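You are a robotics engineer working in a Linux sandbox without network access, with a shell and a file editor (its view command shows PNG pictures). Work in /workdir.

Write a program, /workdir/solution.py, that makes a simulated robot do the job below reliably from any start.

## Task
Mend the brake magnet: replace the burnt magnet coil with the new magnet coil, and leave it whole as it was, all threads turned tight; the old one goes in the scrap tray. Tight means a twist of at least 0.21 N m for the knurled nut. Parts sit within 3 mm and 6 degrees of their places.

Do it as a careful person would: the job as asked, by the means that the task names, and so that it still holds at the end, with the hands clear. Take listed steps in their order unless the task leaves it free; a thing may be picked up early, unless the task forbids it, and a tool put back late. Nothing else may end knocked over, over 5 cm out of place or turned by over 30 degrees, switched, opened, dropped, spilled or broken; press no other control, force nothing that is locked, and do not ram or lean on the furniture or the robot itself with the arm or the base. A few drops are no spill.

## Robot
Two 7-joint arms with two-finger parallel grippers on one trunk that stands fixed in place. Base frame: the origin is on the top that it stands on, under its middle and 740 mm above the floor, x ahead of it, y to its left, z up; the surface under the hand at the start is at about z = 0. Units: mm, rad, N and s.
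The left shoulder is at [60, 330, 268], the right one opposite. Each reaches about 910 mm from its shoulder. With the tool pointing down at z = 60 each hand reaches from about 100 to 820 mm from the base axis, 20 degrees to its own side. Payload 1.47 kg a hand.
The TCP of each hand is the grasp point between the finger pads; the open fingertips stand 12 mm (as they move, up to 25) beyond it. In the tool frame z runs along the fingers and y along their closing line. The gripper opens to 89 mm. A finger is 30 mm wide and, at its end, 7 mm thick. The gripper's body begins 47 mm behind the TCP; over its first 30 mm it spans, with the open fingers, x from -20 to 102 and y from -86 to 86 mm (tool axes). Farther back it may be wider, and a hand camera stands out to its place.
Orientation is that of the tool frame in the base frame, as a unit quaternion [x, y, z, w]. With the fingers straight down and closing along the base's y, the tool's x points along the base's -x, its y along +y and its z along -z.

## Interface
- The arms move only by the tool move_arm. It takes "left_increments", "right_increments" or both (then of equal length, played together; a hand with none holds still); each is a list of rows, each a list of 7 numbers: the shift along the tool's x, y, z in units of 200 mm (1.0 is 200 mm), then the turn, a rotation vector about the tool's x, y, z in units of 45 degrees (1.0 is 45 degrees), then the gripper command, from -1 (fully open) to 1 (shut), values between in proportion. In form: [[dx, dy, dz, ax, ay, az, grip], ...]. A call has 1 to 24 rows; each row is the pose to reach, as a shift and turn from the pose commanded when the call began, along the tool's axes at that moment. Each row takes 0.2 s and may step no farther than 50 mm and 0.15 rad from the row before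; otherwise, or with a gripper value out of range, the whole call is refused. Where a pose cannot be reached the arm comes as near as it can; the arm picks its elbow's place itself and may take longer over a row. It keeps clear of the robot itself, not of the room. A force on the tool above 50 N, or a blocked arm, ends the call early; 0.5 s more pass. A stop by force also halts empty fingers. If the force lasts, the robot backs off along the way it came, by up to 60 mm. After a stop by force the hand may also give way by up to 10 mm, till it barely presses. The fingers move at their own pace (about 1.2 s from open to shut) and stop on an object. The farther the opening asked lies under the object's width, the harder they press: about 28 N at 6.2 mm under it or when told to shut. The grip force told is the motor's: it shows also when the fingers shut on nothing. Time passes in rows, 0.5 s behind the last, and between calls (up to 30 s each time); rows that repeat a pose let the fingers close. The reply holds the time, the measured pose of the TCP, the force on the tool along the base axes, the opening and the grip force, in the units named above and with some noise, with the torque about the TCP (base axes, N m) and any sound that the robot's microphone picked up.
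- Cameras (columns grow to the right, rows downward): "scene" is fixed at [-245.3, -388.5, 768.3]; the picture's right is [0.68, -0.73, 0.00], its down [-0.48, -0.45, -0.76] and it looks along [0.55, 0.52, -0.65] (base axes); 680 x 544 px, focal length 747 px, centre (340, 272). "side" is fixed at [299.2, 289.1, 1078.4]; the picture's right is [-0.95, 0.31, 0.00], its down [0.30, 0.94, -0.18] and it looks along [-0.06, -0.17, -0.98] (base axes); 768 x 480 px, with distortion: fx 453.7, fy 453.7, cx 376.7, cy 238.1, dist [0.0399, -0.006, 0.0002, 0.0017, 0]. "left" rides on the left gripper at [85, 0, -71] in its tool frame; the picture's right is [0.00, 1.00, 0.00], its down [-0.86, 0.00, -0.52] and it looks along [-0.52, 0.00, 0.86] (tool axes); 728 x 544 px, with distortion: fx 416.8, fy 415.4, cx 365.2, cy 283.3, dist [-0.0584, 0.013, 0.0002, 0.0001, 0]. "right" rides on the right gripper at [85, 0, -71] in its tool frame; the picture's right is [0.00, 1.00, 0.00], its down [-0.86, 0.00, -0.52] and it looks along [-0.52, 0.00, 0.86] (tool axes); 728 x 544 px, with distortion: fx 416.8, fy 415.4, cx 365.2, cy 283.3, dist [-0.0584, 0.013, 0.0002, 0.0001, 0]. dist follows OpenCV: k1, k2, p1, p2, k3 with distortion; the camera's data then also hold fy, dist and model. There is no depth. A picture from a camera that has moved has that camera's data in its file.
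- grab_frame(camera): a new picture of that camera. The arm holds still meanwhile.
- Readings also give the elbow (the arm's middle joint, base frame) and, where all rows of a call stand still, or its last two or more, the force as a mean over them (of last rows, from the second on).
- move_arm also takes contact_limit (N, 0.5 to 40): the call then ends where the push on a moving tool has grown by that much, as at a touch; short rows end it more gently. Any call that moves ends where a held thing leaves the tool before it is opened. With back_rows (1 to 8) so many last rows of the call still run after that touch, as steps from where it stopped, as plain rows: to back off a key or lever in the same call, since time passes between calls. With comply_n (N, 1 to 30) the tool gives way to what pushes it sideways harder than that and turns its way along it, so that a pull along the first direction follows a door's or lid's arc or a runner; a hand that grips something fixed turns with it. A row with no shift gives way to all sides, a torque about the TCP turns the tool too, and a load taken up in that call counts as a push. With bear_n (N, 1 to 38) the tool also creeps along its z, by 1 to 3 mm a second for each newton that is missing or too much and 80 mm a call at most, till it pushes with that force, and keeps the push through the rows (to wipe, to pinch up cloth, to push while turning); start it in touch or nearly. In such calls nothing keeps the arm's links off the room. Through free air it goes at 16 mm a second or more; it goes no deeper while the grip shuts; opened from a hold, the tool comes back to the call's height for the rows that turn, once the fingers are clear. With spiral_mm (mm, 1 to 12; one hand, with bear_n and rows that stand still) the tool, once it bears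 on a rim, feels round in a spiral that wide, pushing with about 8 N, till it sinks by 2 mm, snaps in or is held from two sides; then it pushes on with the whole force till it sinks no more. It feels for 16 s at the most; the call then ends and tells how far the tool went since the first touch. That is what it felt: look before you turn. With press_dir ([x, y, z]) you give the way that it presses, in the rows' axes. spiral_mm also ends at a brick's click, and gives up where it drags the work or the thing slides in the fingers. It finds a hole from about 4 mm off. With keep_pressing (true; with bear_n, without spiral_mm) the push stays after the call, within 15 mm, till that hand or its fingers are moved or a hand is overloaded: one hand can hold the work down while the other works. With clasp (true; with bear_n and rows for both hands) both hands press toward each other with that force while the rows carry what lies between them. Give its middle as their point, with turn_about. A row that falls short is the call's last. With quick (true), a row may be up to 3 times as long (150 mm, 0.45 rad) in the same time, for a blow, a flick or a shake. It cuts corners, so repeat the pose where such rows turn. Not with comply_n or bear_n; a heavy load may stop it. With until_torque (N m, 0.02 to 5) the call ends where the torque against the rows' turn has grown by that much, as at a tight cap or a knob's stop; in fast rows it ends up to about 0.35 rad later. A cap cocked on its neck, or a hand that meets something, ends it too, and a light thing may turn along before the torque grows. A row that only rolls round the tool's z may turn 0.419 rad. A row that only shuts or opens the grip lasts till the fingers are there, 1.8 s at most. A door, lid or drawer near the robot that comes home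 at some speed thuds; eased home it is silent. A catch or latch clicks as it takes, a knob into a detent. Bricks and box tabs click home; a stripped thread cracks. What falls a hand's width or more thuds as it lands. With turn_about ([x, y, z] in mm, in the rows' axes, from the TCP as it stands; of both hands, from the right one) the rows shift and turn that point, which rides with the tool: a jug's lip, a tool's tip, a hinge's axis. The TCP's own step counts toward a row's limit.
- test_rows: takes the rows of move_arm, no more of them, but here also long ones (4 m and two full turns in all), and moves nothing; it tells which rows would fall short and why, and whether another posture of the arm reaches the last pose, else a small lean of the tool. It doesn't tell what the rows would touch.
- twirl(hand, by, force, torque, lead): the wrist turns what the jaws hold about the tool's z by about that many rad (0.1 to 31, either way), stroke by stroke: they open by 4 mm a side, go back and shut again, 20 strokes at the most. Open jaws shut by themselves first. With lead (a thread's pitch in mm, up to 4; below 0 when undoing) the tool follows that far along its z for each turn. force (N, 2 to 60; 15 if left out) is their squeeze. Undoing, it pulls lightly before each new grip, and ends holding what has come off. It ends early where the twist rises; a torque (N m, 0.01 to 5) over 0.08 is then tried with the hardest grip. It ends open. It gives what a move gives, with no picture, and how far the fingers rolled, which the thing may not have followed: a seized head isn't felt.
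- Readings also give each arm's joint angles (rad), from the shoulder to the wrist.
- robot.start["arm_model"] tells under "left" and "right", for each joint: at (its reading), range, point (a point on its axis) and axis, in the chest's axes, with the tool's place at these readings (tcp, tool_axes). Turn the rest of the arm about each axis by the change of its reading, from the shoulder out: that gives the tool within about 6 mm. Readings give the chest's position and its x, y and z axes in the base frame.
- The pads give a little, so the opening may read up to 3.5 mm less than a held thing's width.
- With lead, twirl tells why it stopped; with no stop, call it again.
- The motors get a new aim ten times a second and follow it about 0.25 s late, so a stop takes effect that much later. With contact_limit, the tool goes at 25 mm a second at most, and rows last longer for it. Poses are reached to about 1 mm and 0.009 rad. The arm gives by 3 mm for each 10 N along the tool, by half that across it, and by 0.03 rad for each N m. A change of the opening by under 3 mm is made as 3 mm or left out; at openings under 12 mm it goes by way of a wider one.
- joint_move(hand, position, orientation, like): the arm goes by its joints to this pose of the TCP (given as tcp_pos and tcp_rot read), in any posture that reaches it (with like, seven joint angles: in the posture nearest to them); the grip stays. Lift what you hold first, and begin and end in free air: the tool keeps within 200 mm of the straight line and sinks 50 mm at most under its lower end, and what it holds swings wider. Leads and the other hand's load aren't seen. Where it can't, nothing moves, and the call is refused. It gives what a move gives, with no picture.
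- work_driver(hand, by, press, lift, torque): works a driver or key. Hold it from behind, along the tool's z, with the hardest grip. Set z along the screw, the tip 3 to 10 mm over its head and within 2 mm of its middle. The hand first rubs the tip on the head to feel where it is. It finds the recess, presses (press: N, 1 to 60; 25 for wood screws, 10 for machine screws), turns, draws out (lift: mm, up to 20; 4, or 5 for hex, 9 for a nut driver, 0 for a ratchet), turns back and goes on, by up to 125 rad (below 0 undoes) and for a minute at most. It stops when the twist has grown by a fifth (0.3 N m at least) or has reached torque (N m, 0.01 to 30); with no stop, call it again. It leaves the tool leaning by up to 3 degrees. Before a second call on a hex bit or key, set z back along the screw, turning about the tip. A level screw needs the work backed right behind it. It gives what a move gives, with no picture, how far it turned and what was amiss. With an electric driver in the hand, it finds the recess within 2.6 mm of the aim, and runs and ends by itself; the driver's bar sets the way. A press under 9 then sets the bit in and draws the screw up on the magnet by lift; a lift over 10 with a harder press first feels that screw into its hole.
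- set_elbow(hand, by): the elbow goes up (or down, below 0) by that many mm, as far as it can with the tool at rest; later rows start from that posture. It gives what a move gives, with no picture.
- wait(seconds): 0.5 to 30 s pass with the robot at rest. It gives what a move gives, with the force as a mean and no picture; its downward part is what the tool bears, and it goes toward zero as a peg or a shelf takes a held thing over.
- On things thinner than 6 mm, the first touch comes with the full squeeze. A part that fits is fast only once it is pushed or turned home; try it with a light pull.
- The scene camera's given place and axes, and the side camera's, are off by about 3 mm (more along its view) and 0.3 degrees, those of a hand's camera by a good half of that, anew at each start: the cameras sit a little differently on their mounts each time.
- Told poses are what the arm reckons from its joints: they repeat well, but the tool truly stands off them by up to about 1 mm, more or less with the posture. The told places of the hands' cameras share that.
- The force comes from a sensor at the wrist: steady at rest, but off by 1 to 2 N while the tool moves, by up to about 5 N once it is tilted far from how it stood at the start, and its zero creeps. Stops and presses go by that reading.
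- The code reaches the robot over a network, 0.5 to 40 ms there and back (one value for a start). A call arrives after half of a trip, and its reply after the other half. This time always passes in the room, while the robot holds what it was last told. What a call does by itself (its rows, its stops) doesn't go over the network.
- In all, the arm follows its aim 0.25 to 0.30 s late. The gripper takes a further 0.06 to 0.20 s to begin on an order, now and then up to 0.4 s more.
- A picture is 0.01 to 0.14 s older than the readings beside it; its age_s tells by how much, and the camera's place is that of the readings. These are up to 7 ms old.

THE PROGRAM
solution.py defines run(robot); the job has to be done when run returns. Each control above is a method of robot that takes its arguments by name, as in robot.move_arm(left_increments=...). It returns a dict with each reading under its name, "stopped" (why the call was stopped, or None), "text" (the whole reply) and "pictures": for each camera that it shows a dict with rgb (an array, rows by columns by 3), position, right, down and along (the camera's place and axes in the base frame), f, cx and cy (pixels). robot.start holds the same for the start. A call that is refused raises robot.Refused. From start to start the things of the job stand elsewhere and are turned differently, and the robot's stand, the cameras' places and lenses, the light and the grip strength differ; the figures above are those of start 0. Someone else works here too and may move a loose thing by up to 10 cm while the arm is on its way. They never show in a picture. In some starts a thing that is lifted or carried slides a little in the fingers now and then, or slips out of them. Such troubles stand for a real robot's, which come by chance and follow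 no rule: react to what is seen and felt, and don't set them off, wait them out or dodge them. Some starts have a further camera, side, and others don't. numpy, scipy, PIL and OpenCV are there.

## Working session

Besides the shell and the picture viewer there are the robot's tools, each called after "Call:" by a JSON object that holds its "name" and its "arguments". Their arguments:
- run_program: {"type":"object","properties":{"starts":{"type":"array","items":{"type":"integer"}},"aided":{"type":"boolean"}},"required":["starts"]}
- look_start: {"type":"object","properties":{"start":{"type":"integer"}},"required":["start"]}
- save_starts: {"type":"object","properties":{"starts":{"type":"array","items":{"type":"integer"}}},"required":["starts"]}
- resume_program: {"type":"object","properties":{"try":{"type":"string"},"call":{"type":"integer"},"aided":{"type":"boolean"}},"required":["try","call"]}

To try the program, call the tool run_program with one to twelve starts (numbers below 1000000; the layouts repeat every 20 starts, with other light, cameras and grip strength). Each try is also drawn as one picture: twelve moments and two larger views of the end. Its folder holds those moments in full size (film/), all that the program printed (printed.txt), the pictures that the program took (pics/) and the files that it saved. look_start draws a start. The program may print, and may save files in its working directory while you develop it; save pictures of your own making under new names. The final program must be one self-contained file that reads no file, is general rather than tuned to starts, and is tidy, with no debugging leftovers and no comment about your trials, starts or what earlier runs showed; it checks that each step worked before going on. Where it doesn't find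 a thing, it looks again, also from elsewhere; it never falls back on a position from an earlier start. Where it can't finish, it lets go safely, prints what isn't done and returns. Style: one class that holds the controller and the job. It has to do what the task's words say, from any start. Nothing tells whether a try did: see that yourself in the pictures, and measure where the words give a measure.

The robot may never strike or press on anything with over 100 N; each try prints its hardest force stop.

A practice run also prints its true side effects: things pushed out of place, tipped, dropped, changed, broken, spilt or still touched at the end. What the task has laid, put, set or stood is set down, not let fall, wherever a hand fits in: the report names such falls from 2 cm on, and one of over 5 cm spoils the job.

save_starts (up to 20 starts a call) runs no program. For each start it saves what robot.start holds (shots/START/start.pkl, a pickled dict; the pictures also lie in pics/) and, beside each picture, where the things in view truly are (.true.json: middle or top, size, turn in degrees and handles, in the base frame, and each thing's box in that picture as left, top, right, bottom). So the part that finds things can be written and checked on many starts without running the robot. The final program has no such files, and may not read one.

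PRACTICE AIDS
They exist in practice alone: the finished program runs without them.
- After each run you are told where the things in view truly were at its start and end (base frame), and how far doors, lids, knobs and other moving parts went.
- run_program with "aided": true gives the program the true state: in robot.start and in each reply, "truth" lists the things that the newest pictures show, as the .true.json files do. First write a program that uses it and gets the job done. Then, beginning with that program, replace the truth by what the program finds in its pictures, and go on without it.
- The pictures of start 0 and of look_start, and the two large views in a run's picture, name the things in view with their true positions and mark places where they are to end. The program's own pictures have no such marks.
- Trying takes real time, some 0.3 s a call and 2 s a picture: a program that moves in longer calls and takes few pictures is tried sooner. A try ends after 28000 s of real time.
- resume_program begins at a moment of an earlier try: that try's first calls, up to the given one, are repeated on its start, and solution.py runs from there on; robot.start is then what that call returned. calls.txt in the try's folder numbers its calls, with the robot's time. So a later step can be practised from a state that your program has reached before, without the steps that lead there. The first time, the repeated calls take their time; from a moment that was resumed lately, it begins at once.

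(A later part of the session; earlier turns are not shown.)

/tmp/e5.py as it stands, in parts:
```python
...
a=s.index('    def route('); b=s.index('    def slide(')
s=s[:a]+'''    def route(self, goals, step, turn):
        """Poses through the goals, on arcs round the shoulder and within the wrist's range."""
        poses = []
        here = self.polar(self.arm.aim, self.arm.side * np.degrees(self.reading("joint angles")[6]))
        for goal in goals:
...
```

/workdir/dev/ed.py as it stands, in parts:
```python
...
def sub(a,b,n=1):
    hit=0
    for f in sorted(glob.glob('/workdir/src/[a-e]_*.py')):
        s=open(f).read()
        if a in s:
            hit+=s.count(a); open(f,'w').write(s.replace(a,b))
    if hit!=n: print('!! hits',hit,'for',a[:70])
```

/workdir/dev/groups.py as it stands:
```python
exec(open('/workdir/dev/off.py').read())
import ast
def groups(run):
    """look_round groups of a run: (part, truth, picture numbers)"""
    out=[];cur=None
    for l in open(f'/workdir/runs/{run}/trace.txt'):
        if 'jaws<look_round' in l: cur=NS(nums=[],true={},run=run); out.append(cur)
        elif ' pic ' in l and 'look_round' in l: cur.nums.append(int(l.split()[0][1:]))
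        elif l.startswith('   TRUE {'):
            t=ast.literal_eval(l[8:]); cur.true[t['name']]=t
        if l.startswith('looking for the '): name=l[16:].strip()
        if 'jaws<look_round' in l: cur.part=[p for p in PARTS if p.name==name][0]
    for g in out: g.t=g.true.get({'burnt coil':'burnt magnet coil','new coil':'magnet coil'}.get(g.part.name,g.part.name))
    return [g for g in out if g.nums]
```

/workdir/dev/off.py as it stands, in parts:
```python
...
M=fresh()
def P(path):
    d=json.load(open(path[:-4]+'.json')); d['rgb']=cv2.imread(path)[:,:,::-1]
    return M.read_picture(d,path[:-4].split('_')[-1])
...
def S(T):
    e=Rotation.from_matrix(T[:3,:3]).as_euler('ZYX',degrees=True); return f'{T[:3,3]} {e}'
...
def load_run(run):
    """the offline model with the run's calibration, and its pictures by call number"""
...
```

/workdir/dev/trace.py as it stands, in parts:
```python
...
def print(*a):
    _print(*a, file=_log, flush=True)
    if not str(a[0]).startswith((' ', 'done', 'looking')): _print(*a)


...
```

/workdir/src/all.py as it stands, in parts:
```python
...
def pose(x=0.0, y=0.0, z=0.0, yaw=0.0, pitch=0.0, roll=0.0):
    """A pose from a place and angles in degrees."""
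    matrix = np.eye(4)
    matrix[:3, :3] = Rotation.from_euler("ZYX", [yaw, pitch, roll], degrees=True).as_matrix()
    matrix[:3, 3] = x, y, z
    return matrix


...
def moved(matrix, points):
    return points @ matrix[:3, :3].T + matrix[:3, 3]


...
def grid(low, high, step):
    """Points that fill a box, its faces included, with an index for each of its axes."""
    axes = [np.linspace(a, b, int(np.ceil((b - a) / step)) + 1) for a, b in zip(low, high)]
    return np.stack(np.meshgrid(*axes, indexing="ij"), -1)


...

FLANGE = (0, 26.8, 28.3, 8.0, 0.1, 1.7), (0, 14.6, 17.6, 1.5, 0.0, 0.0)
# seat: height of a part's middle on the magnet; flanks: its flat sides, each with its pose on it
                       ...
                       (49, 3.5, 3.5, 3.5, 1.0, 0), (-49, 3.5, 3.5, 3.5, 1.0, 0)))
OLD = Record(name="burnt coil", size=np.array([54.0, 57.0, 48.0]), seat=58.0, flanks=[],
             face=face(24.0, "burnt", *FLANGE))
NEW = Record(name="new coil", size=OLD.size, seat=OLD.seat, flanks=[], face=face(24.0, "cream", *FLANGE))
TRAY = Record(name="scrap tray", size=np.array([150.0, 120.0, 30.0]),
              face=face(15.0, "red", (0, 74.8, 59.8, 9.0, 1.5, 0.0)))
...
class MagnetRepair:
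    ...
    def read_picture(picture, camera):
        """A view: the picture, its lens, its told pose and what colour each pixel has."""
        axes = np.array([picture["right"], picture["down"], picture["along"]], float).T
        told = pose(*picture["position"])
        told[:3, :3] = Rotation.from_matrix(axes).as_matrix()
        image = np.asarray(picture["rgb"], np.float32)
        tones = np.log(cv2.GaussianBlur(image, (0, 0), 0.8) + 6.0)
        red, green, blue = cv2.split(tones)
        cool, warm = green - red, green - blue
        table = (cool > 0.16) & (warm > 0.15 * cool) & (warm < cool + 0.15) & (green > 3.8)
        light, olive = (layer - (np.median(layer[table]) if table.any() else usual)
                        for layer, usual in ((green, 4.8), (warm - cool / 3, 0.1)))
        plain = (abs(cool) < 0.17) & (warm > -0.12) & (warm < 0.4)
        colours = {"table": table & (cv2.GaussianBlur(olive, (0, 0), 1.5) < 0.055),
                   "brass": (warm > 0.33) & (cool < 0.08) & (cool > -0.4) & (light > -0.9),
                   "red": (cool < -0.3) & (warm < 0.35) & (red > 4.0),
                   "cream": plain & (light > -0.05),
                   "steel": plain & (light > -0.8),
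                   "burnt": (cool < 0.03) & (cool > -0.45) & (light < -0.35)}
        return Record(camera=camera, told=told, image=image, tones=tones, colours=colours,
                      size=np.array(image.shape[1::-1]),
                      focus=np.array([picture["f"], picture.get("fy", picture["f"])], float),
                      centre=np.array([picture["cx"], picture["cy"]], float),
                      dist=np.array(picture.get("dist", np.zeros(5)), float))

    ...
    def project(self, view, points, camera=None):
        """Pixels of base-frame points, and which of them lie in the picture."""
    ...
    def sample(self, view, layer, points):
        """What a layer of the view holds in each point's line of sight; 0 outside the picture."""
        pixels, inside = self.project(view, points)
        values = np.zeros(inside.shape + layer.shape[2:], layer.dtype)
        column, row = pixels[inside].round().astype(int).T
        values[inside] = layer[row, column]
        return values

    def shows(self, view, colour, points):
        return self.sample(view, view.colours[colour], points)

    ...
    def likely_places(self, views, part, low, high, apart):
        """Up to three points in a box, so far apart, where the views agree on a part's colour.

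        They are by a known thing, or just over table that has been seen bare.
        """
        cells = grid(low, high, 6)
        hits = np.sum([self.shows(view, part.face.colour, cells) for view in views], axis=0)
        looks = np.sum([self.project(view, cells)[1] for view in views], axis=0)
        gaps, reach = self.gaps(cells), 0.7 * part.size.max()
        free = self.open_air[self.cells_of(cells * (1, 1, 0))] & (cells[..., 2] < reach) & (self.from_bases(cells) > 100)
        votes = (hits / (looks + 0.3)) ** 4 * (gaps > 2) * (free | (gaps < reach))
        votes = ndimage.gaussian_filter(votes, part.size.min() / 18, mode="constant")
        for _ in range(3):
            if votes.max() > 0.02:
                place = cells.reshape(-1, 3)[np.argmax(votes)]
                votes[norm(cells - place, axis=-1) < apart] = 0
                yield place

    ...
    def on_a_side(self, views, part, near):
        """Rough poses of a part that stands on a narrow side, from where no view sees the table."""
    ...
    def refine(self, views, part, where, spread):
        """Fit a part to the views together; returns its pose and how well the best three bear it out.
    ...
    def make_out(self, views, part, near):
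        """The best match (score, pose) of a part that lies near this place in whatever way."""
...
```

View /workdir/view/m2.png

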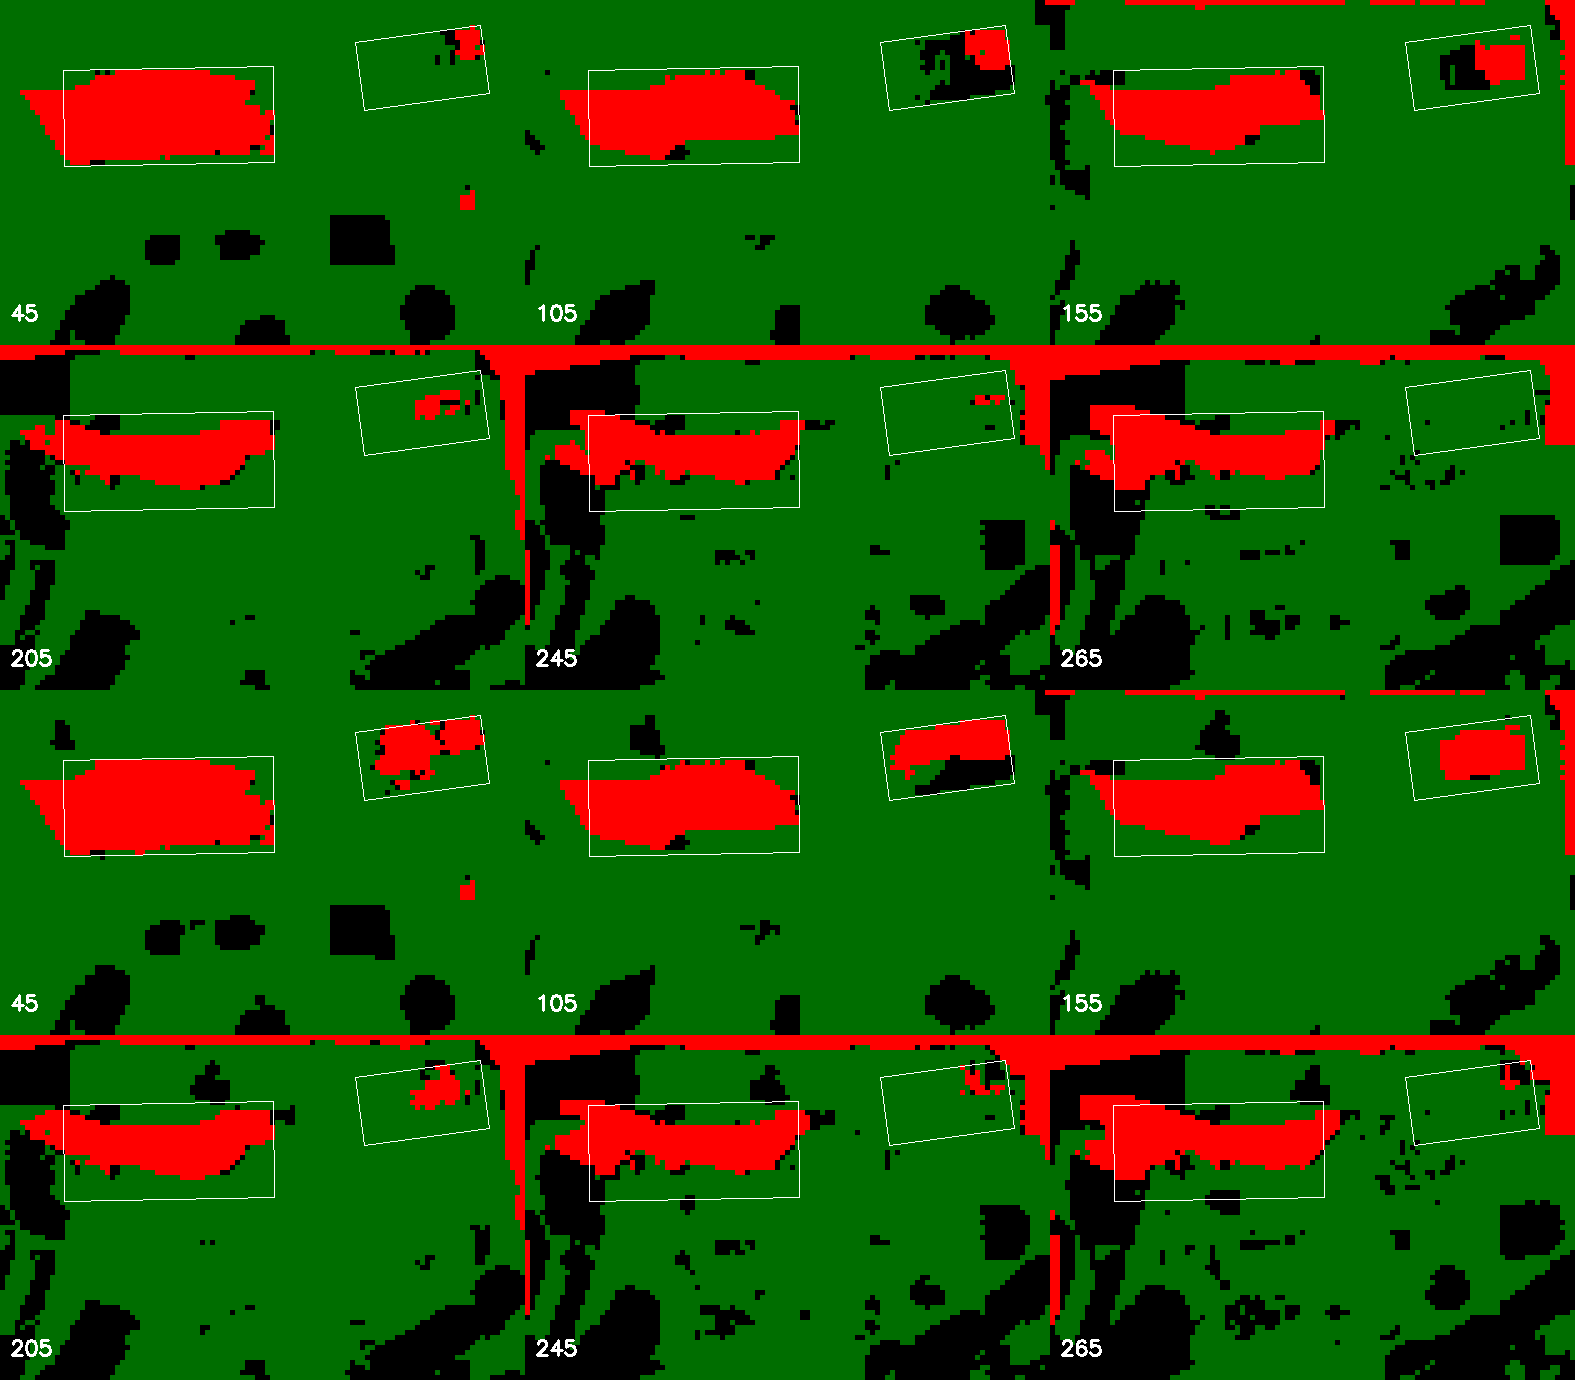

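```bash
cd /workdir; cat > dev/crop.py <<'EOF'
exec(open('/workdir/dev/off.py').read())
import os
run=sys.argv[1]; c=np.array(eval(sys.argv[2]),float); ns=[int(a) for a in sys.argv[3:]]
idx=load_run(run); W=int(os.environ.get("W",200)); out=[]
for n in ns:
    v=P(idx[n][0]); u,_=M.project(v,c); u=np.clip(u,0,v.size); im=np.ascontiguousarray(v.image.astype(np.uint8)[:,:,::-1])
    s=300/W; A=np.array([[s,0,150-s*u[0]],[0,s,150-s*u[1]]])
    out.append(cv2.warpAffine(im,A,(300,300),flags=cv2.INTER_CUBIC))
out+= [out[0]*0]*(-len(out)%6)
cv2.imwrite(os.environ.get('O','/workdir/view/m.png'),np.vstack([np.hstack(out[k:k+6]) for k in range(0,len(out),6)]))
EOF
O=view/a.png W=220 python3 dev/crop.py 039_start46 '(319,280,29)' 268 280 284 287 290 327 ; O=view/b.png W=220 python3 dev/crop.py 039_start49 '(401,-158,27)' 301 305 309 314 319 323; python3 -c "
import cv2,numpy as np
cv2.imwrite('view/m2.png',np.vstack([cv2.imread('view/a.png'),cv2.imread('view/b.png')]))"; grep -e look_from runs/039_start46/trace.txt | awk '$1>=".26"' | sed -n 1,200p | grep -A12 '\.267 ' | cut -c1-150
```

```text
  .267 395s r travel<look_from<look_round<search n17 p=[165.7, 103.2, 179.5] yaw=217.7 t=0 F=[-0.1, 0.0, 0.0] Tz=-0.01 w=88.4 q3=0.6
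  .268 pic right picture<look_from<look_round<search
  .269 test can_follow<reachable<look_from<look_round (row 2: the arm would meet the other arm; short by 21.0 mm and 0.175 rad; no clear posture reach
  .270 test can_follow<reachable<look_from<look_round (row 4: the arm would meet the other arm; short by 38.0 mm and 0.0 rad; no clear posture reaches
  .271 test can_follow<reachable<look_from<look_round (row 2: the arm would meet the other arm; short by 31.0 mm and 0.175 rad; no clear posture reach
  .272 test can_follow<reachable<look_from<look_round (row 4: the arm would meet the other arm; short by 9.0 mm and 0.0 rad; no clear posture reaches 
  .273 test can_follow<reachable<look_from<look_round (row 2: the arm would meet the other arm; short by 41.0 mm and 0.384 rad; no clear posture reach
  .274 test can_follow<reachable<look_from<look_round (row 6: the arm would meet the other arm; short by 44.0 mm and 0.0 rad; no clear posture reaches
  .275 test can_follow<reachable<look_from<look_round (row 2: the arm would meet the other arm; short by 24.0 mm and 0.262 rad; another posture of the
  .277 397s r travel<look_from<look_round<search n0 p=[166.0, 104.0, 180.4] yaw=217.6 t=0 F=[-0.3, 0.1, 0.0] Tz=0.0 w=88.4 q3=0.6 right hand out of re
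  .278 test can_follow<travel<look_from<look_round (row 2: the arm would meet the other arm; short by 24.0 mm and 0.262 rad; another posture of the ar
  .279 401s r travel<look_from<look_round<search n20 p=[260.0, 253.0, 229.9] yaw=97.9 t=0 F=[0.3, 0.1, 0.0] Tz=-0.01 w=88.4 q3=0.4
  .280 pic right picture<look_from<look_round<search
```

View /workdir/view/m2.png

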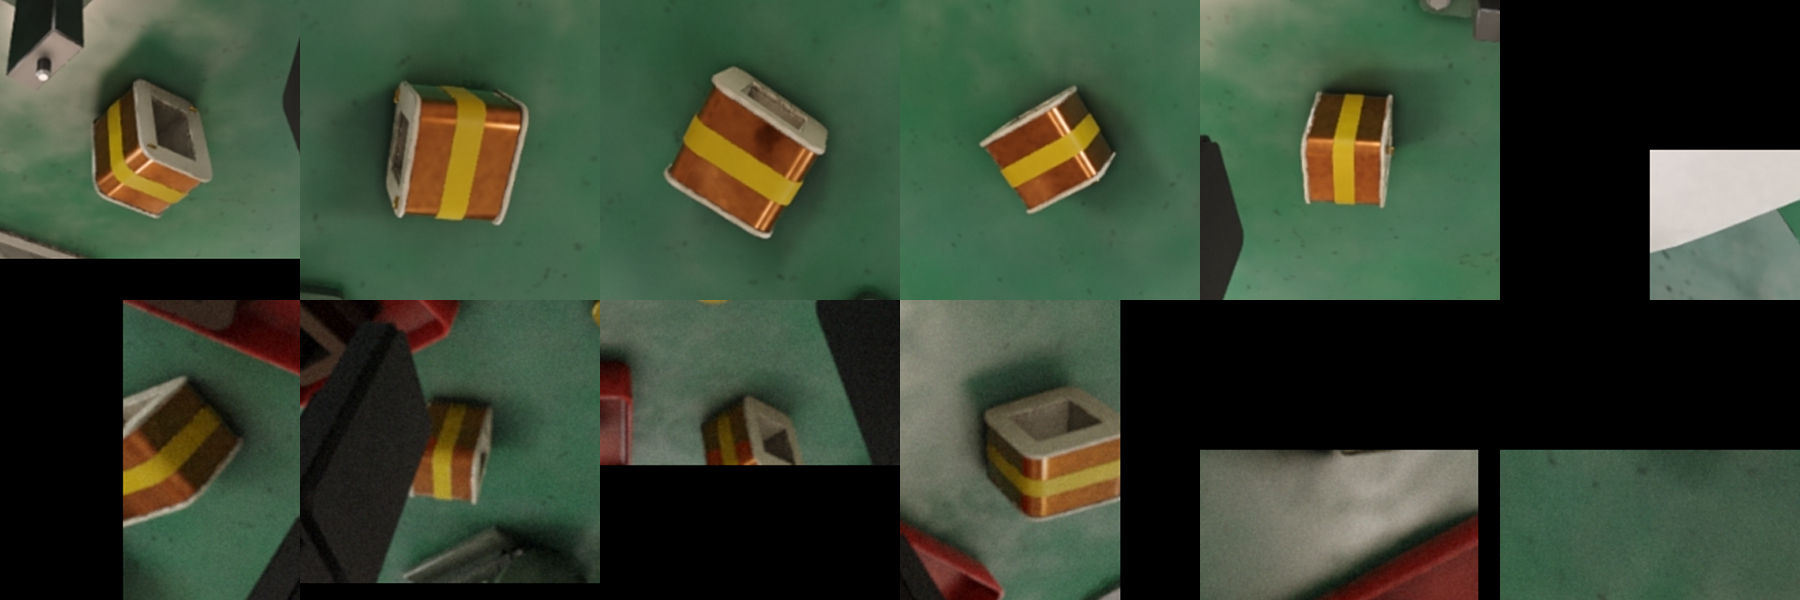

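```bash
cd /workdir; cat > dev/t_s2.py <<'EOF'
exec(open('/workdir/dev/groups.py').read())
run=sys.argv[1]; idx=load_run(run); M.open_air[:]=True
g=[g for g in groups(run) if g.part is NEW][int(sys.argv[2])]
views=[P(idx[n][0]) for n in g.nums]; print(g.nums,g.t,M.magnet[:3,3])
near=np.array(g.t['centre'][:2],float)
cells = grid((*near - 100, 28), (*near + 100, 28), 1.5)[:, :, 0]
bare = np.sum([M.shows(view, "table", cells) for view in views], axis=0)
solid = np.sum([M.sample(view, ~view.colours["table"], cells) for view in views], axis=0)
im=np.dstack([solid*40,bare*40,(solid > 2 + 3 * bare)*255]).astype(np.uint8)
cv2.imwrite('/workdir/view/m.png',cv2.resize(im,None,fx=4,fy=4,interpolation=0))
for w in M.on_a_side(views,NEW,near): print(S(w), M.refine(views,NEW,w,(8, 8, 8, 0.25, 0.25, 0.2))[1])
for v in views:
    for p in ((0,0,57),(10,0,57),(0,15,57),(0,-15,57),(15,15,57),(-15,-15,57)):
        t=M.sample(v,v.tones,np.array([[*near,0]])+p)[0]; print(np.array([t[1]-t[0],t[1]-t[2],t[1]]),end=' ')
    print()
EOF
python3 dev/t_s2.py 039_start46 0; grep -n -B3 -A3 'INJECT new' runs/039_start46/trace.txt | cut -c1-200
```

```text
[268, 280, 284, 287, 290] {'name': 'magnet coil', 'centre': [319.0, 280.0, 29.0], 'yaw': 94.0, 'tilt': 90, 'foot_top_z': [0.0, 57.0]} [245.32  99.23  -0.  ]
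[-0.2   1.14  5.04] [-0.54  0.75  4.56] [-0.17  0.92  4.96] [-0.18  0.93  5.08] [-0.35  0.4   4.74] [-0.56  0.82  4.59] 
[-0.21  1.52  4.98] [-0.56  0.84  4.46] [-0.21  1.33  4.97] [-0.21  1.54  5.02] [-0.58  0.86  4.45] [-0.56  0.83  4.45] 
[-0.22  1.69  4.96] [-0.71  0.82  4.05] [-0.22  1.72  4.93] [-0.22  1.65  4.98] [-0.69  0.82  4.13] [-0.64  0.83  4.25] 
[-0.22  1.69  5.04] [-0.73  0.85  4.09] [-0.22  1.78  5.03] [-0.21  1.66  5.07] [-0.72  0.83  4.09] [-0.72  0.85  4.1 ] 
[-0.22  1.56  5.08] [-0.62  0.83  4.5 ] [-0.22  1.45  5.05] [-0.21  1.51  5.13] [-0.53  0.73  4.62] [-0.7   0.85  4.3 ] 
268-  .255 379s r slide<pick<fetch<bring_over_stud n22 p=[282.9, 240.3, 40.6] yaw=90.1 t=0 F=[0.2, -0.1, 0.6] Tz=0.0 w=70.3 q3=0.2
269-  .256 381s r jaws<pick<fetch<bring_over_stud n1 p=[283.2, 240.4, 40.7] yaw=90.4 t=0 F=[-0.2, 0.8, 0.0] Tz=0.03 w=56.8 q3=0.2
270-  .258 384s r slide<lift<pick<fetch n11 p=[282.8, 239.8, 170.0] yaw=90.4 t=0 F=[0.0, -0.3, -3.8] Tz=0.0 w=56.8 q3=0.3
271:INJECT new coil [ 23.84  84.24 172.  ]
272-  .261 388s r travel<bring_over_stud<put_on n5 p=[269.0, 183.7, 171.6] yaw=90.4 t=0 F=[0.6, -0.3, -0.3] Tz=0.0 w=0.0 q3=0.3
273-trying again: the new coil slipped out of the fingers
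274-  .262 389s r jaws<stand_clear n1 p=[268.9, 183.7, 171.6] yaw=90.4 t=0 F=[0.3, -0.1, -0.3] Tz=0.0 w=13.9 q3=0.3
```

View /workdir/view/m.png

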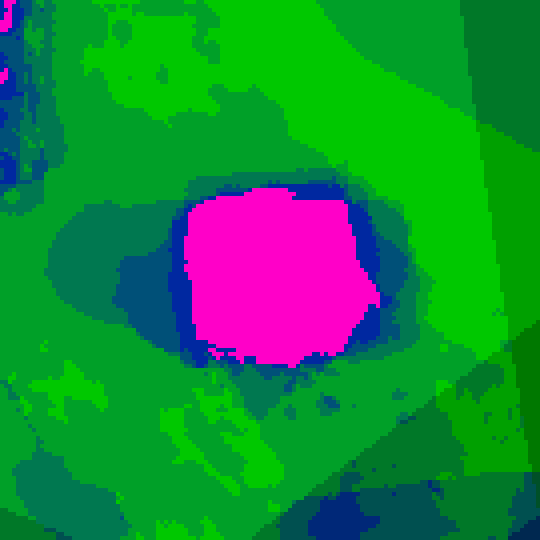

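```bash
cd /workdir; cat > dev/t_list.py <<'EOF'
exec(open('/workdir/dev/groups.py').read())
import os
for run in sorted(os.listdir('/workdir/runs')):
    if not os.path.exists(f'/workdir/runs/{run}/trace.txt') or run<'020': continue
    try: gs=groups(run)
    except Exception as e: print(run,e); continue
    for k,g in enumerate(gs):
        if g.part in (OLD,NEW) and g.t and g.t.get('tilt',0)>20: print(run,k,g.part.name,g.nums,g.t['centre'],g.t['yaw'],g.t['tilt'])
EOF
python3 dev/t_list.py | head -70
```

```text
034_start40 7 burnt coil [381, 384, 388, 392, 395, 398] [269.0, 41.0, 93.0] -113.0 53
034_start45 2 burnt coil [192, 195, 201, 205, 208, 211] [181.0, -22.0, 24.0] 96.0 180
039_start41 1 burnt coil [151, 155, 158, 161, 166, 169] [217.0, -116.0, 29.0] 14.0 90
039_start41 2 burnt coil [204, 207, 210, 213, 216, 219] [217.0, -116.0, 29.0] 14.0 90
039_start41 3 burnt coil [223, 226, 230, 233, 236, 239] [217.0, -116.0, 29.0] 14.0 90
039_start41 4 burnt coil [243, 246, 249, 252, 257, 260] [217.0, -116.0, 29.0] 14.0 90
039_start41 5 burnt coil [292, 295, 298, 301, 304, 307] [255.0, -256.0, 33.0] 88.0 90
039_start43 2 burnt coil [178, 181, 186, 190, 194, 198] [232.0, 21.0, 27.0] -81.0 90
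039_start43 3 burnt coil [225, 228, 231, 234, 237, 240] [242.0, -105.0, 31.0] -4.0 90
039_start43 4 burnt coil [278, 281, 284, 287, 290, 293] [242.0, -105.0, 31.0] -4.0 90
039_start43 5 burnt coil [297, 300, 303, 308, 318, 323] [242.0, -105.0, 31.0] -4.0 90
039_start43 6 burnt coil [329, 332, 336, 339, 342, 345] [242.0, -105.0, 31.0] -4.0 90
039_start46 1 burnt coil [159, 162, 166, 170, 173, 176] [333.0, 57.0, 31.0] -128.0 162
039_start46 2 new coil [268, 280, 284, 287, 290] [319.0, 280.0, 29.0] 94.0 90
039_start46 3 new coil [327, 330, 333, 336, 339, 343] [319.0, 280.0, 29.0] 94.0 90
039_start46 4 new coil [349, 352, 355, 358, 362, 366] [319.0, 280.0, 29.0] 94.0 90
039_start46 5 new coil [379, 383, 388, 392, 395, 398] [319.0, 280.0, 29.0] 94.0 90
039_start46 6 new coil [402, 405, 408, 412, 424] [319.0, 280.0, 29.0] 94.0 90
039_start46 7 new coil [459, 463, 466, 469, 472, 475] [319.0, 280.0, 29.0] 94.0 90
039_start46 8 new coil [479, 482, 485, 488, 491, 495] [319.0, 280.0, 29.0] 94.0 90
039_start46 9 new coil [507, 512, 517, 521, 524, 527] [319.0, 280.0, 29.0] 94.0 90
039_start46 10 new coil [536, 539, 542, 545, 548, 551] [319.0, 280.0, 29.0] 94.0 90
039_start46 11 new coil [633, 636, 639, 642, 645, 648] [319.0, 280.0, 29.0] 94.0 90
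039_start49 2 burnt coil [177, 180, 184, 188, 191, 194] [271.0, -17.0, 24.0] 83.0 180
039_start49 3 new coil [301, 305, 309, 314, 319, 323] [401.0, -158.0, 27.0] -8.0 90
039_start49 4 new coil [362, 365, 368, 372, 375, 378] [401.0, -158.0, 27.0] -8.0 90
039_start49 5 new coil [382, 385, 388, 391, 394, 399] [401.0, -158.0, 27.0] -8.0 90
039_start49 6 new coil [405, 408, 411, 414, 418, 421] [401.0, -158.0, 27.0] -8.0 90
039_start49 7 new coil [426, 430, 433, 438, 444, 449] [401.0, -158.0, 27.0] -8.0 90
039_start49 8 new coil [454, 458, 461, 465, 468, 471] [401.0, -158.0, 27.0] -8.0 90
039_start49 9 new coil [507, 511, 514, 517, 520, 523] [401.0, -158.0, 27.0] -8.0 90
039_start49 10 new coil [527, 530, 533, 536, 539, 542] [401.0, -158.0, 27.0] -8.0 90
039_start49 11 new coil [547, 550, 553, 556, 559, 562] [401.0, -158.0, 27.0] -8.0 90
039_start49 12 new coil [567, 571, 575, 580, 586, 591] [401.0, -158.0, 27.0] -8.0 90
039_start49 13 new coil [600, 603, 607, 610, 613, 616] [401.0, -158.0, 27.0] -8.0 90
039_start49 14 new coil [691, 694, 697, 700, 703, 706] [401.0, -158.0, 27.0] -8.0 90
```

```bash
cd /workdir; O=view/a.png W=170 python3 dev/crop.py 039_start41 '(217,-116,29)' 151 155 158 161 166 169 ; O=view/b.png W=170 python3 dev/crop.py 039_start43 '(242,-105,31)' 225 228 231 234 237 240;  O=view/c.png W=170 python3 dev/crop.py 039_start43 '(232,21,27)' 178 181 186 190 194 198; python3 -c "
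import cv2,numpy as np
im=np.vstack([cv2.imread(f'view/{k}.png') for k in 'abc'])
cv2.imwrite('view/m2.png',(255*(im/255)**0.7).astype(np.uint8))"
```

```text
(no output)
```

View /workdir/view/m2.png

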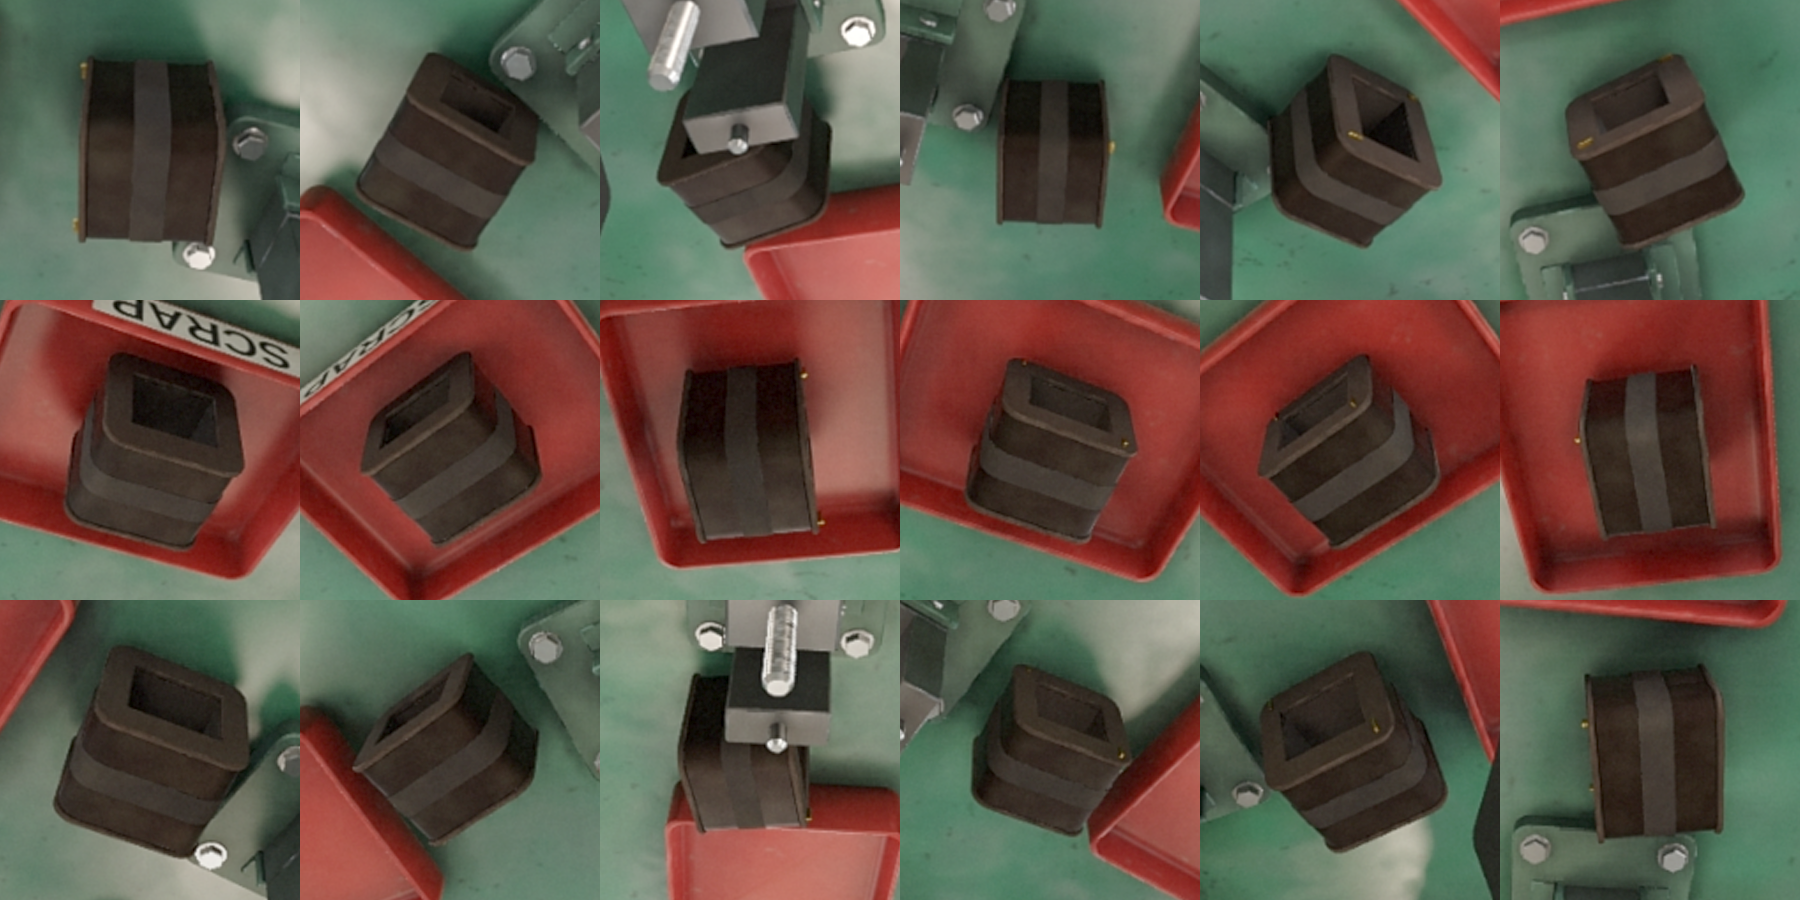

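```bash
cd /workdir; cp -r src src_v2d; cat > dev/t_s3.py <<'EOF'
exec(open('/workdir/dev/groups.py').read())
idx=load_run('039_start46'); M.open_air[:]=True
views=[P(idx[n][0]) for n in [268,280,284,287,290]]
w,q=M.refine(views,NEW,pose(319,280,28.5,94)@pose(roll=90),(8, 8, 8, 0.25, 0.25, 0.2)); print(S(w),q)
w2,q=M.refine(views,NEW,pose(319,280,28.5,4)@pose(roll=90),(8, 8, 8, 0.25, 0.25, 0.2)); print(S(w2),q)
if q>0.1: w=w2
out=[]
for top in (28.3,26.3):
  row=[]
  for v in views:
    pl=moved(w@pose(roll=-90), grid((-36,-36,top),(36,36,top),0.25)[:,:,0])
    px,_=M.project(v,pl); im=cv2.remap(v.image,px.astype(np.float32),None,cv2.INTER_CUBIC).clip(0,255).astype(np.uint8)[:,:,::-1].copy()
    for k in (-24,-22,-6.5,6.5,22,24): cv2.line(im,(int((k+36)*4),0),(int((k+36)*4),60),(255,255,255),1); cv2.line(im,(int((k+36)*4),130),(int((k+36)*4),160),(255,0,0),1)
    for k in (-25,25): cv2.line(im,(0,int((k+36)*4)),(288,int((k+36)*4)),(255,255,255),1)
    row.append(im)
  out.append(np.hstack(row))
cv2.imwrite('/workdir/view/m.png',np.vstack(out))
EOF
python3 dev/t_s3.py
```

```text
       holed 0.64
[318.84 279.22  28.73] [93.91  0.5  89.59] 0.4260190479277259
       holed 0.0
[318.28 280.54  28.74] [ 1.89 -1.85 90.56] 0.0
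```

View /workdir/view/m.png

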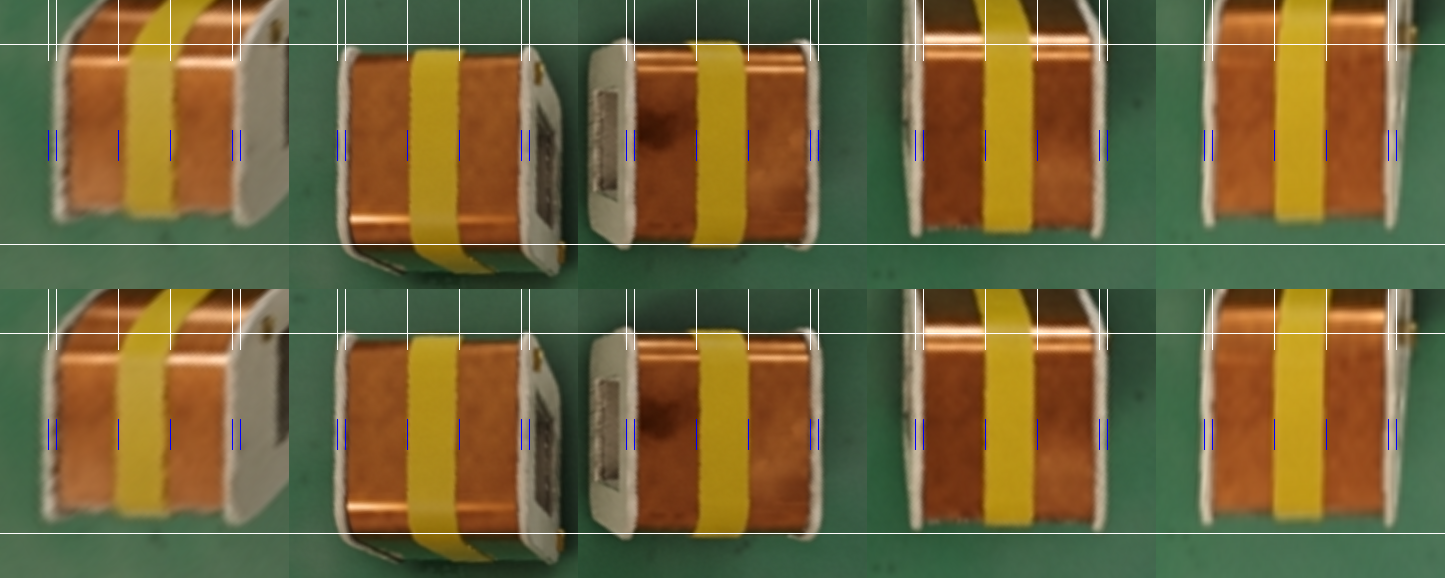

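```bash
cd /workdir; cat > /tmp/e1.py <<'EOF'
import sys; sys.path.insert(0,'/workdir/dev')
from ed import sub
sub('''FLANGE = (0,''','''def windings(colour, half_height):
    """A coil's long and short side, with the band of tape round them."""
    return [(face(top, colour, (0, half - 3, half_height, 1.0, 1.0, 0), (0, half - 7, 6.0, 1.0, 1.8, 0)),
             pose(yaw=yaw, roll=90)) for top, half, yaw in ((28.3, 26.8, 0), (26.8, 28.3, 90))]


FLANGE = (0,''',1)
sub('''seat=58.0, flanks=[],
             face=face(24.0, "burnt", *FLANGE))''','''seat=58.0,
             flanks=windings("burnt", 24.0), face=face(24.0, "burnt", *FLANGE))''',1)
sub('''seat=OLD.seat, flanks=[], face=face(24.0, "cream", *FLANGE))''','''seat=OLD.seat,
             flanks=windings("copper", 21.5), face=face(24.0, "cream", *FLANGE))''',1)
sub('''                   "red": (''','''                   "copper": (warm > 0.35) & (cool < -0.15),
                   "red": (''',1)
sub('''        hits = np.sum([self.shows(view, part.face.colour, cells) for view in views], axis=0)
''','''        colours = {part.face.colour, *(shape.colour for shape, _ in part.flanks)}
        hits = np.any([[self.shows(view, colour, cells) for view in views] for colour in colours], axis=0).sum(0)
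''',1)
sub("where the views agree on a part's colour.","where the views agree on a part's colours.",1)
EOF
python3 /tmp/e1.py; cat dev/ed.py; cat > dev/t_make2.py <<'EOF'
exec(open('/workdir/dev/groups.py').read())
import time,builtins
_p=print
def print(*a,**k): pass
for spec in sys.argv[1:]:
    run,ks=spec.split(':'); idx=load_run(run); M.open_air[:]=True; G=groups(run)
    for k in map(int,ks.split(',')):
        g=G[k]; views=[P(idx[n][0]) for n in g.nums]
        near=np.array(g.t['centre'][:2])+np.array([25,-20]); M.lost_at[g.part.name]=pose()
        t=time.time(); q,w=M.make_out(views,g.part,near)
        _p(run,k,g.part.name,len(views),g.t['centre'],g.t['yaw'],g.t.get('tilt'),'=>',None if w is None else S(w),round(q,2),f'{time.time()-t:.1f}s',flush=True)
EOF
(python3 dev/t_make2.py 039_start46:2,1 039_start49:3,2 034_start45:2 034_start40:7 > /tmp/a.txt 2>&1 &  python3 dev/t_make2.py 039_start41:1,2,3,4,5 039_start43:2,3,4 > /tmp/b.txt 2>&1; wait); cat /tmp/a.txt /tmp/b.txt
```

```text
import glob
def sub(a,b,n=1):
    hit=0
    for f in sorted(glob.glob('/workdir/src/[a-e]_*.py')):
        s=open(f).read()
        if a in s:
            hit+=s.count(a); open(f,'w').write(s.replace(a,b))
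    if hit!=n: print('!! hits',hit,'for',a[:70])
Traceback (most recent call last):
  File "/workdir/dev/t_make2.py", line 10, in <module>
    t=time.time(); q,w=M.make_out(views,g.part,near)
                       ~~~~~~~~~~^^^^^^^^^^^^^^^^^^^
  File "<string>", line 865, in make_out
  File "<string>", line 814, in guesses
  File "<string>", line 715, in matches
  File "<string>", line 278, in detect
  File "<string>", line 269, in respond
ZeroDivisionError: float division by zero
numpy/_core/fromnumeric.py:3860: RuntimeWarning: Mean of empty slice.
  return _methods._mean(a, axis=axis, dtype=dtype,
numpy/_core/_methods.py:136: RuntimeWarning: invalid value encountered in divide
  ret = um.true_divide(
Traceback (most recent call last):
  File "/workdir/dev/t_make2.py", line 10, in <module>
    t=time.time(); q,w=M.make_out(views,g.part,near)
                       ~~~~~~~~~~^^^^^^^^^^^^^^^^^^^
  File "<string>", line 865, in make_out
  File "<string>", line 814, in guesses
  File "<string>", line 715, in matches
  File "<string>", line 278, in detect
  File "<string>", line 269, in respond
ZeroDivisionError: float division by zero
```

```bash
cd /workdir; sed -i 's/(0, half - 3, half_height, 1.0, 1.0, 0), (0, half - 7, 6.0, 1.0, 1.8, 0)/(0, half - 3, half_height, 1.5, 1.0, 0), (0, half - 7, 6.0, 1.5, 1.8, 0)/' src/a_head.py
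(python3 dev/t_make2.py 039_start46:2,1 039_start49:3,2 034_start45:2 034_start40:7 > /tmp/a.txt 2>&1 &  python3 dev/t_make2.py 039_start41:1,2,3,4,5 039_start43:2,3,4 > /tmp/b.txt 2>&1; wait); cat /tmp/a.txt /tmp/b.txt
```

```text
Still running in the background as job /tmp/bash_jobs.1000/2e66eabeadd0 (pid 9463).
```

```bash
cat /tmp/a.txt /tmp/b.txt; top -bn1 | head -12
```

```text
039_start46 2 new coil 5 [319.0, 280.0, 29.0] 94.0 90 => [319.04 279.28  28.99] [93.98 -0.76 89.73] 0.62 10.2s
039_start46 1 burnt coil 6 [333.0, 57.0, 31.0] -128.0 162 => [334.15  56.84  29.66] [-127.59    1.72   17.81] 0.76 104.9s
039_start49 3 new coil 6 [401.0, -158.0, 27.0] -8.0 90 => [ 400.08 -156.89   29.76] [151.29 -88.77  77.67] 0.2 38.6s
039_start49 2 burnt coil 6 [271.0, -17.0, 24.0] 83.0 180 => [270.75 -16.99  24.01] [82.  0.  0.] 0.84 10.0s
034_start45 2 burnt coil 6 [181.0, -22.0, 24.0] 96.0 180 => [181.05 -22.7   24.01] [97.15  0.   -0.  ] 0.99 9.7s
034_start40 7 burnt coil 6 [269.0, 41.0, 93.0] -113.0 53 => [268.95  40.15  93.7 ] [66.4  -2.44 53.53] 0.74 73.4s
039_start41 1 burnt coil 6 [217.0, -116.0, 29.0] 14.0 90 => [ 217.53 -116.23   29.71] [ 13.97   0.15 -90.13] 0.45 124.6s
039_start41 2 burnt coil 6 [217.0, -116.0, 29.0] 14.0 90 => [ 217.23 -116.72   29.42] [ 13.88  -0.22 -89.92] 0.44 148.1s
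039_start41 3 burnt coil 6 [217.0, -116.0, 29.0] 14.0 90 => [ 216.84 -116.59   29.57] [ 13.84   0.26 -90.12] 0.38 108.3s
039_start41 4 burnt coil 6 [217.0, -116.0, 29.0] 14.0 90 => [ 217.41 -116.28   29.55] [ 13.85   0.67 -89.96] 0.47 110.5s
top - 20:22:10 up 10:58,  0 users,  load average: 1.07, 1.12, 0.78
Tasks: 83 total, 2 running, 81 sleep, 0 d-sleep, 0 stopped, 0 zombie
%Cpu(s): 50.0 us,  2.4 sy,  0.0 ni, 47.6 id,  0.0 wa,  0.0 hi,  0.0 si,  0.0 st 
MiB Mem :   3984.7 total,   3307.0 free,    543.6 used,    369.4 buff/cache     
MiB Swap:      0.0 total,      0.0 free,      0.0 used.   3441.1 avail Mem 

  PID USER      PR  NI    VIRT    RES    SHR S  %CPU  %MEM     TIME+ COMMAND
 9468 agent     20   0  655212 273976  51836 R  98.5   6.7   9:13.48 python3.13
 9490 agent     20   0    8484   5592   3332 R   4.9   0.1   0:00.01 top
    1 root      10 -10   66800  14304   9968 S   0.0   0.4   2:50.91 process_a+
    2 root      20   0       0      0      0 S   0.0   0.0   0:00.01 kthreadd
    3 root      20   0       0      0      0 S   0.0   0.0   0:00.00 pool_work+
```

```bash
cd /workdir; kill -- -$(cat /tmp/bash_jobs.1000/2e66eabeadd0/pid); python3 -m cProfile -s cumtime dev/t_make2.py 039_start41:3 2>&1 | head -40 | cut -c1-150
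```

```text
039_start41 3 burnt coil 6 [217.0, -116.0, 29.0] 14.0 90 => [ 216.84 -116.59   29.57] [ 13.84   0.26 -90.12] 0.38 101.5s
         11980223 function calls (11963575 primitive calls) in 102.353 seconds

   Ordered by: cumulative time

   ncalls  tottime  percall  cumtime  percall filename:lineno(function)
    397/1    0.042    0.000  102.354  102.354 {built-in method builtins.exec}
        1    0.000    0.000  102.354  102.354 t_make2.py:1(<module>)
        1    0.000    0.000  101.511  101.511 <string>:862(make_out)
       22    0.010    0.000   67.398    3.064 <string>:824(refine)
      383    0.505    0.001   66.736    0.174 <string>:316(fit)
     5105    5.062    0.001   47.921    0.009 <string>:285(trace_edges)
   116001   17.397    0.000   35.909    0.000 <string>:219(project)
       20    0.006    0.000   34.094    1.705 <string>:809(guesses)
      294    1.157    0.004   33.653    0.114 <string>:243(detect)
    25524    0.374    0.000   30.758    0.001 <string>:266(respond)
    25524   29.435    0.001   29.435    0.001 {filter2D}
      339    0.016    0.000   25.056    0.074 <string>:699(measure)
    40598    1.130    0.000   17.611    0.000 <string>:326(misses)
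   238077   16.210    0.000   16.210    0.000 <string>:62(moved)
   276886    9.770    0.000    9.770    0.000 {method 'reduce' of 'numpy.ufunc' objects}
        4    0.001    0.000    9.219    2.305 <string>:712(matches)
    17216    0.385    0.000    5.220    0.000 _methods.py:117(_mean)
    11038    0.028    0.000    5.139    0.000 {method 'mean' of 'numpy.ndarray' objects}
   101995    1.056    0.000    4.453    0.000 <string>:25(screw)
   117129    0.175    0.000    4.093    0.000 fromnumeric.py:2589(all)
   110779    2.736    0.000    3.928    0.000 <string>:17(pose)
   117498    0.279    0.000    3.921    0.000 fromnumeric.py:89(_wrapreduction_any_all)
   123945    1.174    0.000    2.548    0.000 _linalg.py:557(inv)
   131317    0.601    0.000    2.123    0.000 numeric.py:1482(moveaxis)
     5399    2.034    0.000    2.034    0.000 {remap}
       57    0.004    0.000    1.520    0.027 __init__.py:1(<module>)
     5411    1.514    0.000    1.514    0.000 {GaussianBlur}
   268417    0.865    0.000    1.311    0.000 numeric.py:1420(normalize_axis_tuple)
   116330    1.149    0.000    1.267    0.000 shape_base.py:380(stack)
    19187    0.224    0.000    1.073    0.000 _linalg.py:2623(norm)
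    15310    0.091    0.000    1.012    0.000 <string>:216(camera_pose)
     1152    0.177    0.000    0.847    0.001 <string>:232(sample)
    25524    0.784    0.000    0.784    0.000 {method 'at' of 'numpy.ufunc' objects}
   113923    0.088    0.000    0.715    0.000 {method 'sum' of 'numpy.ndarray' objects}
```

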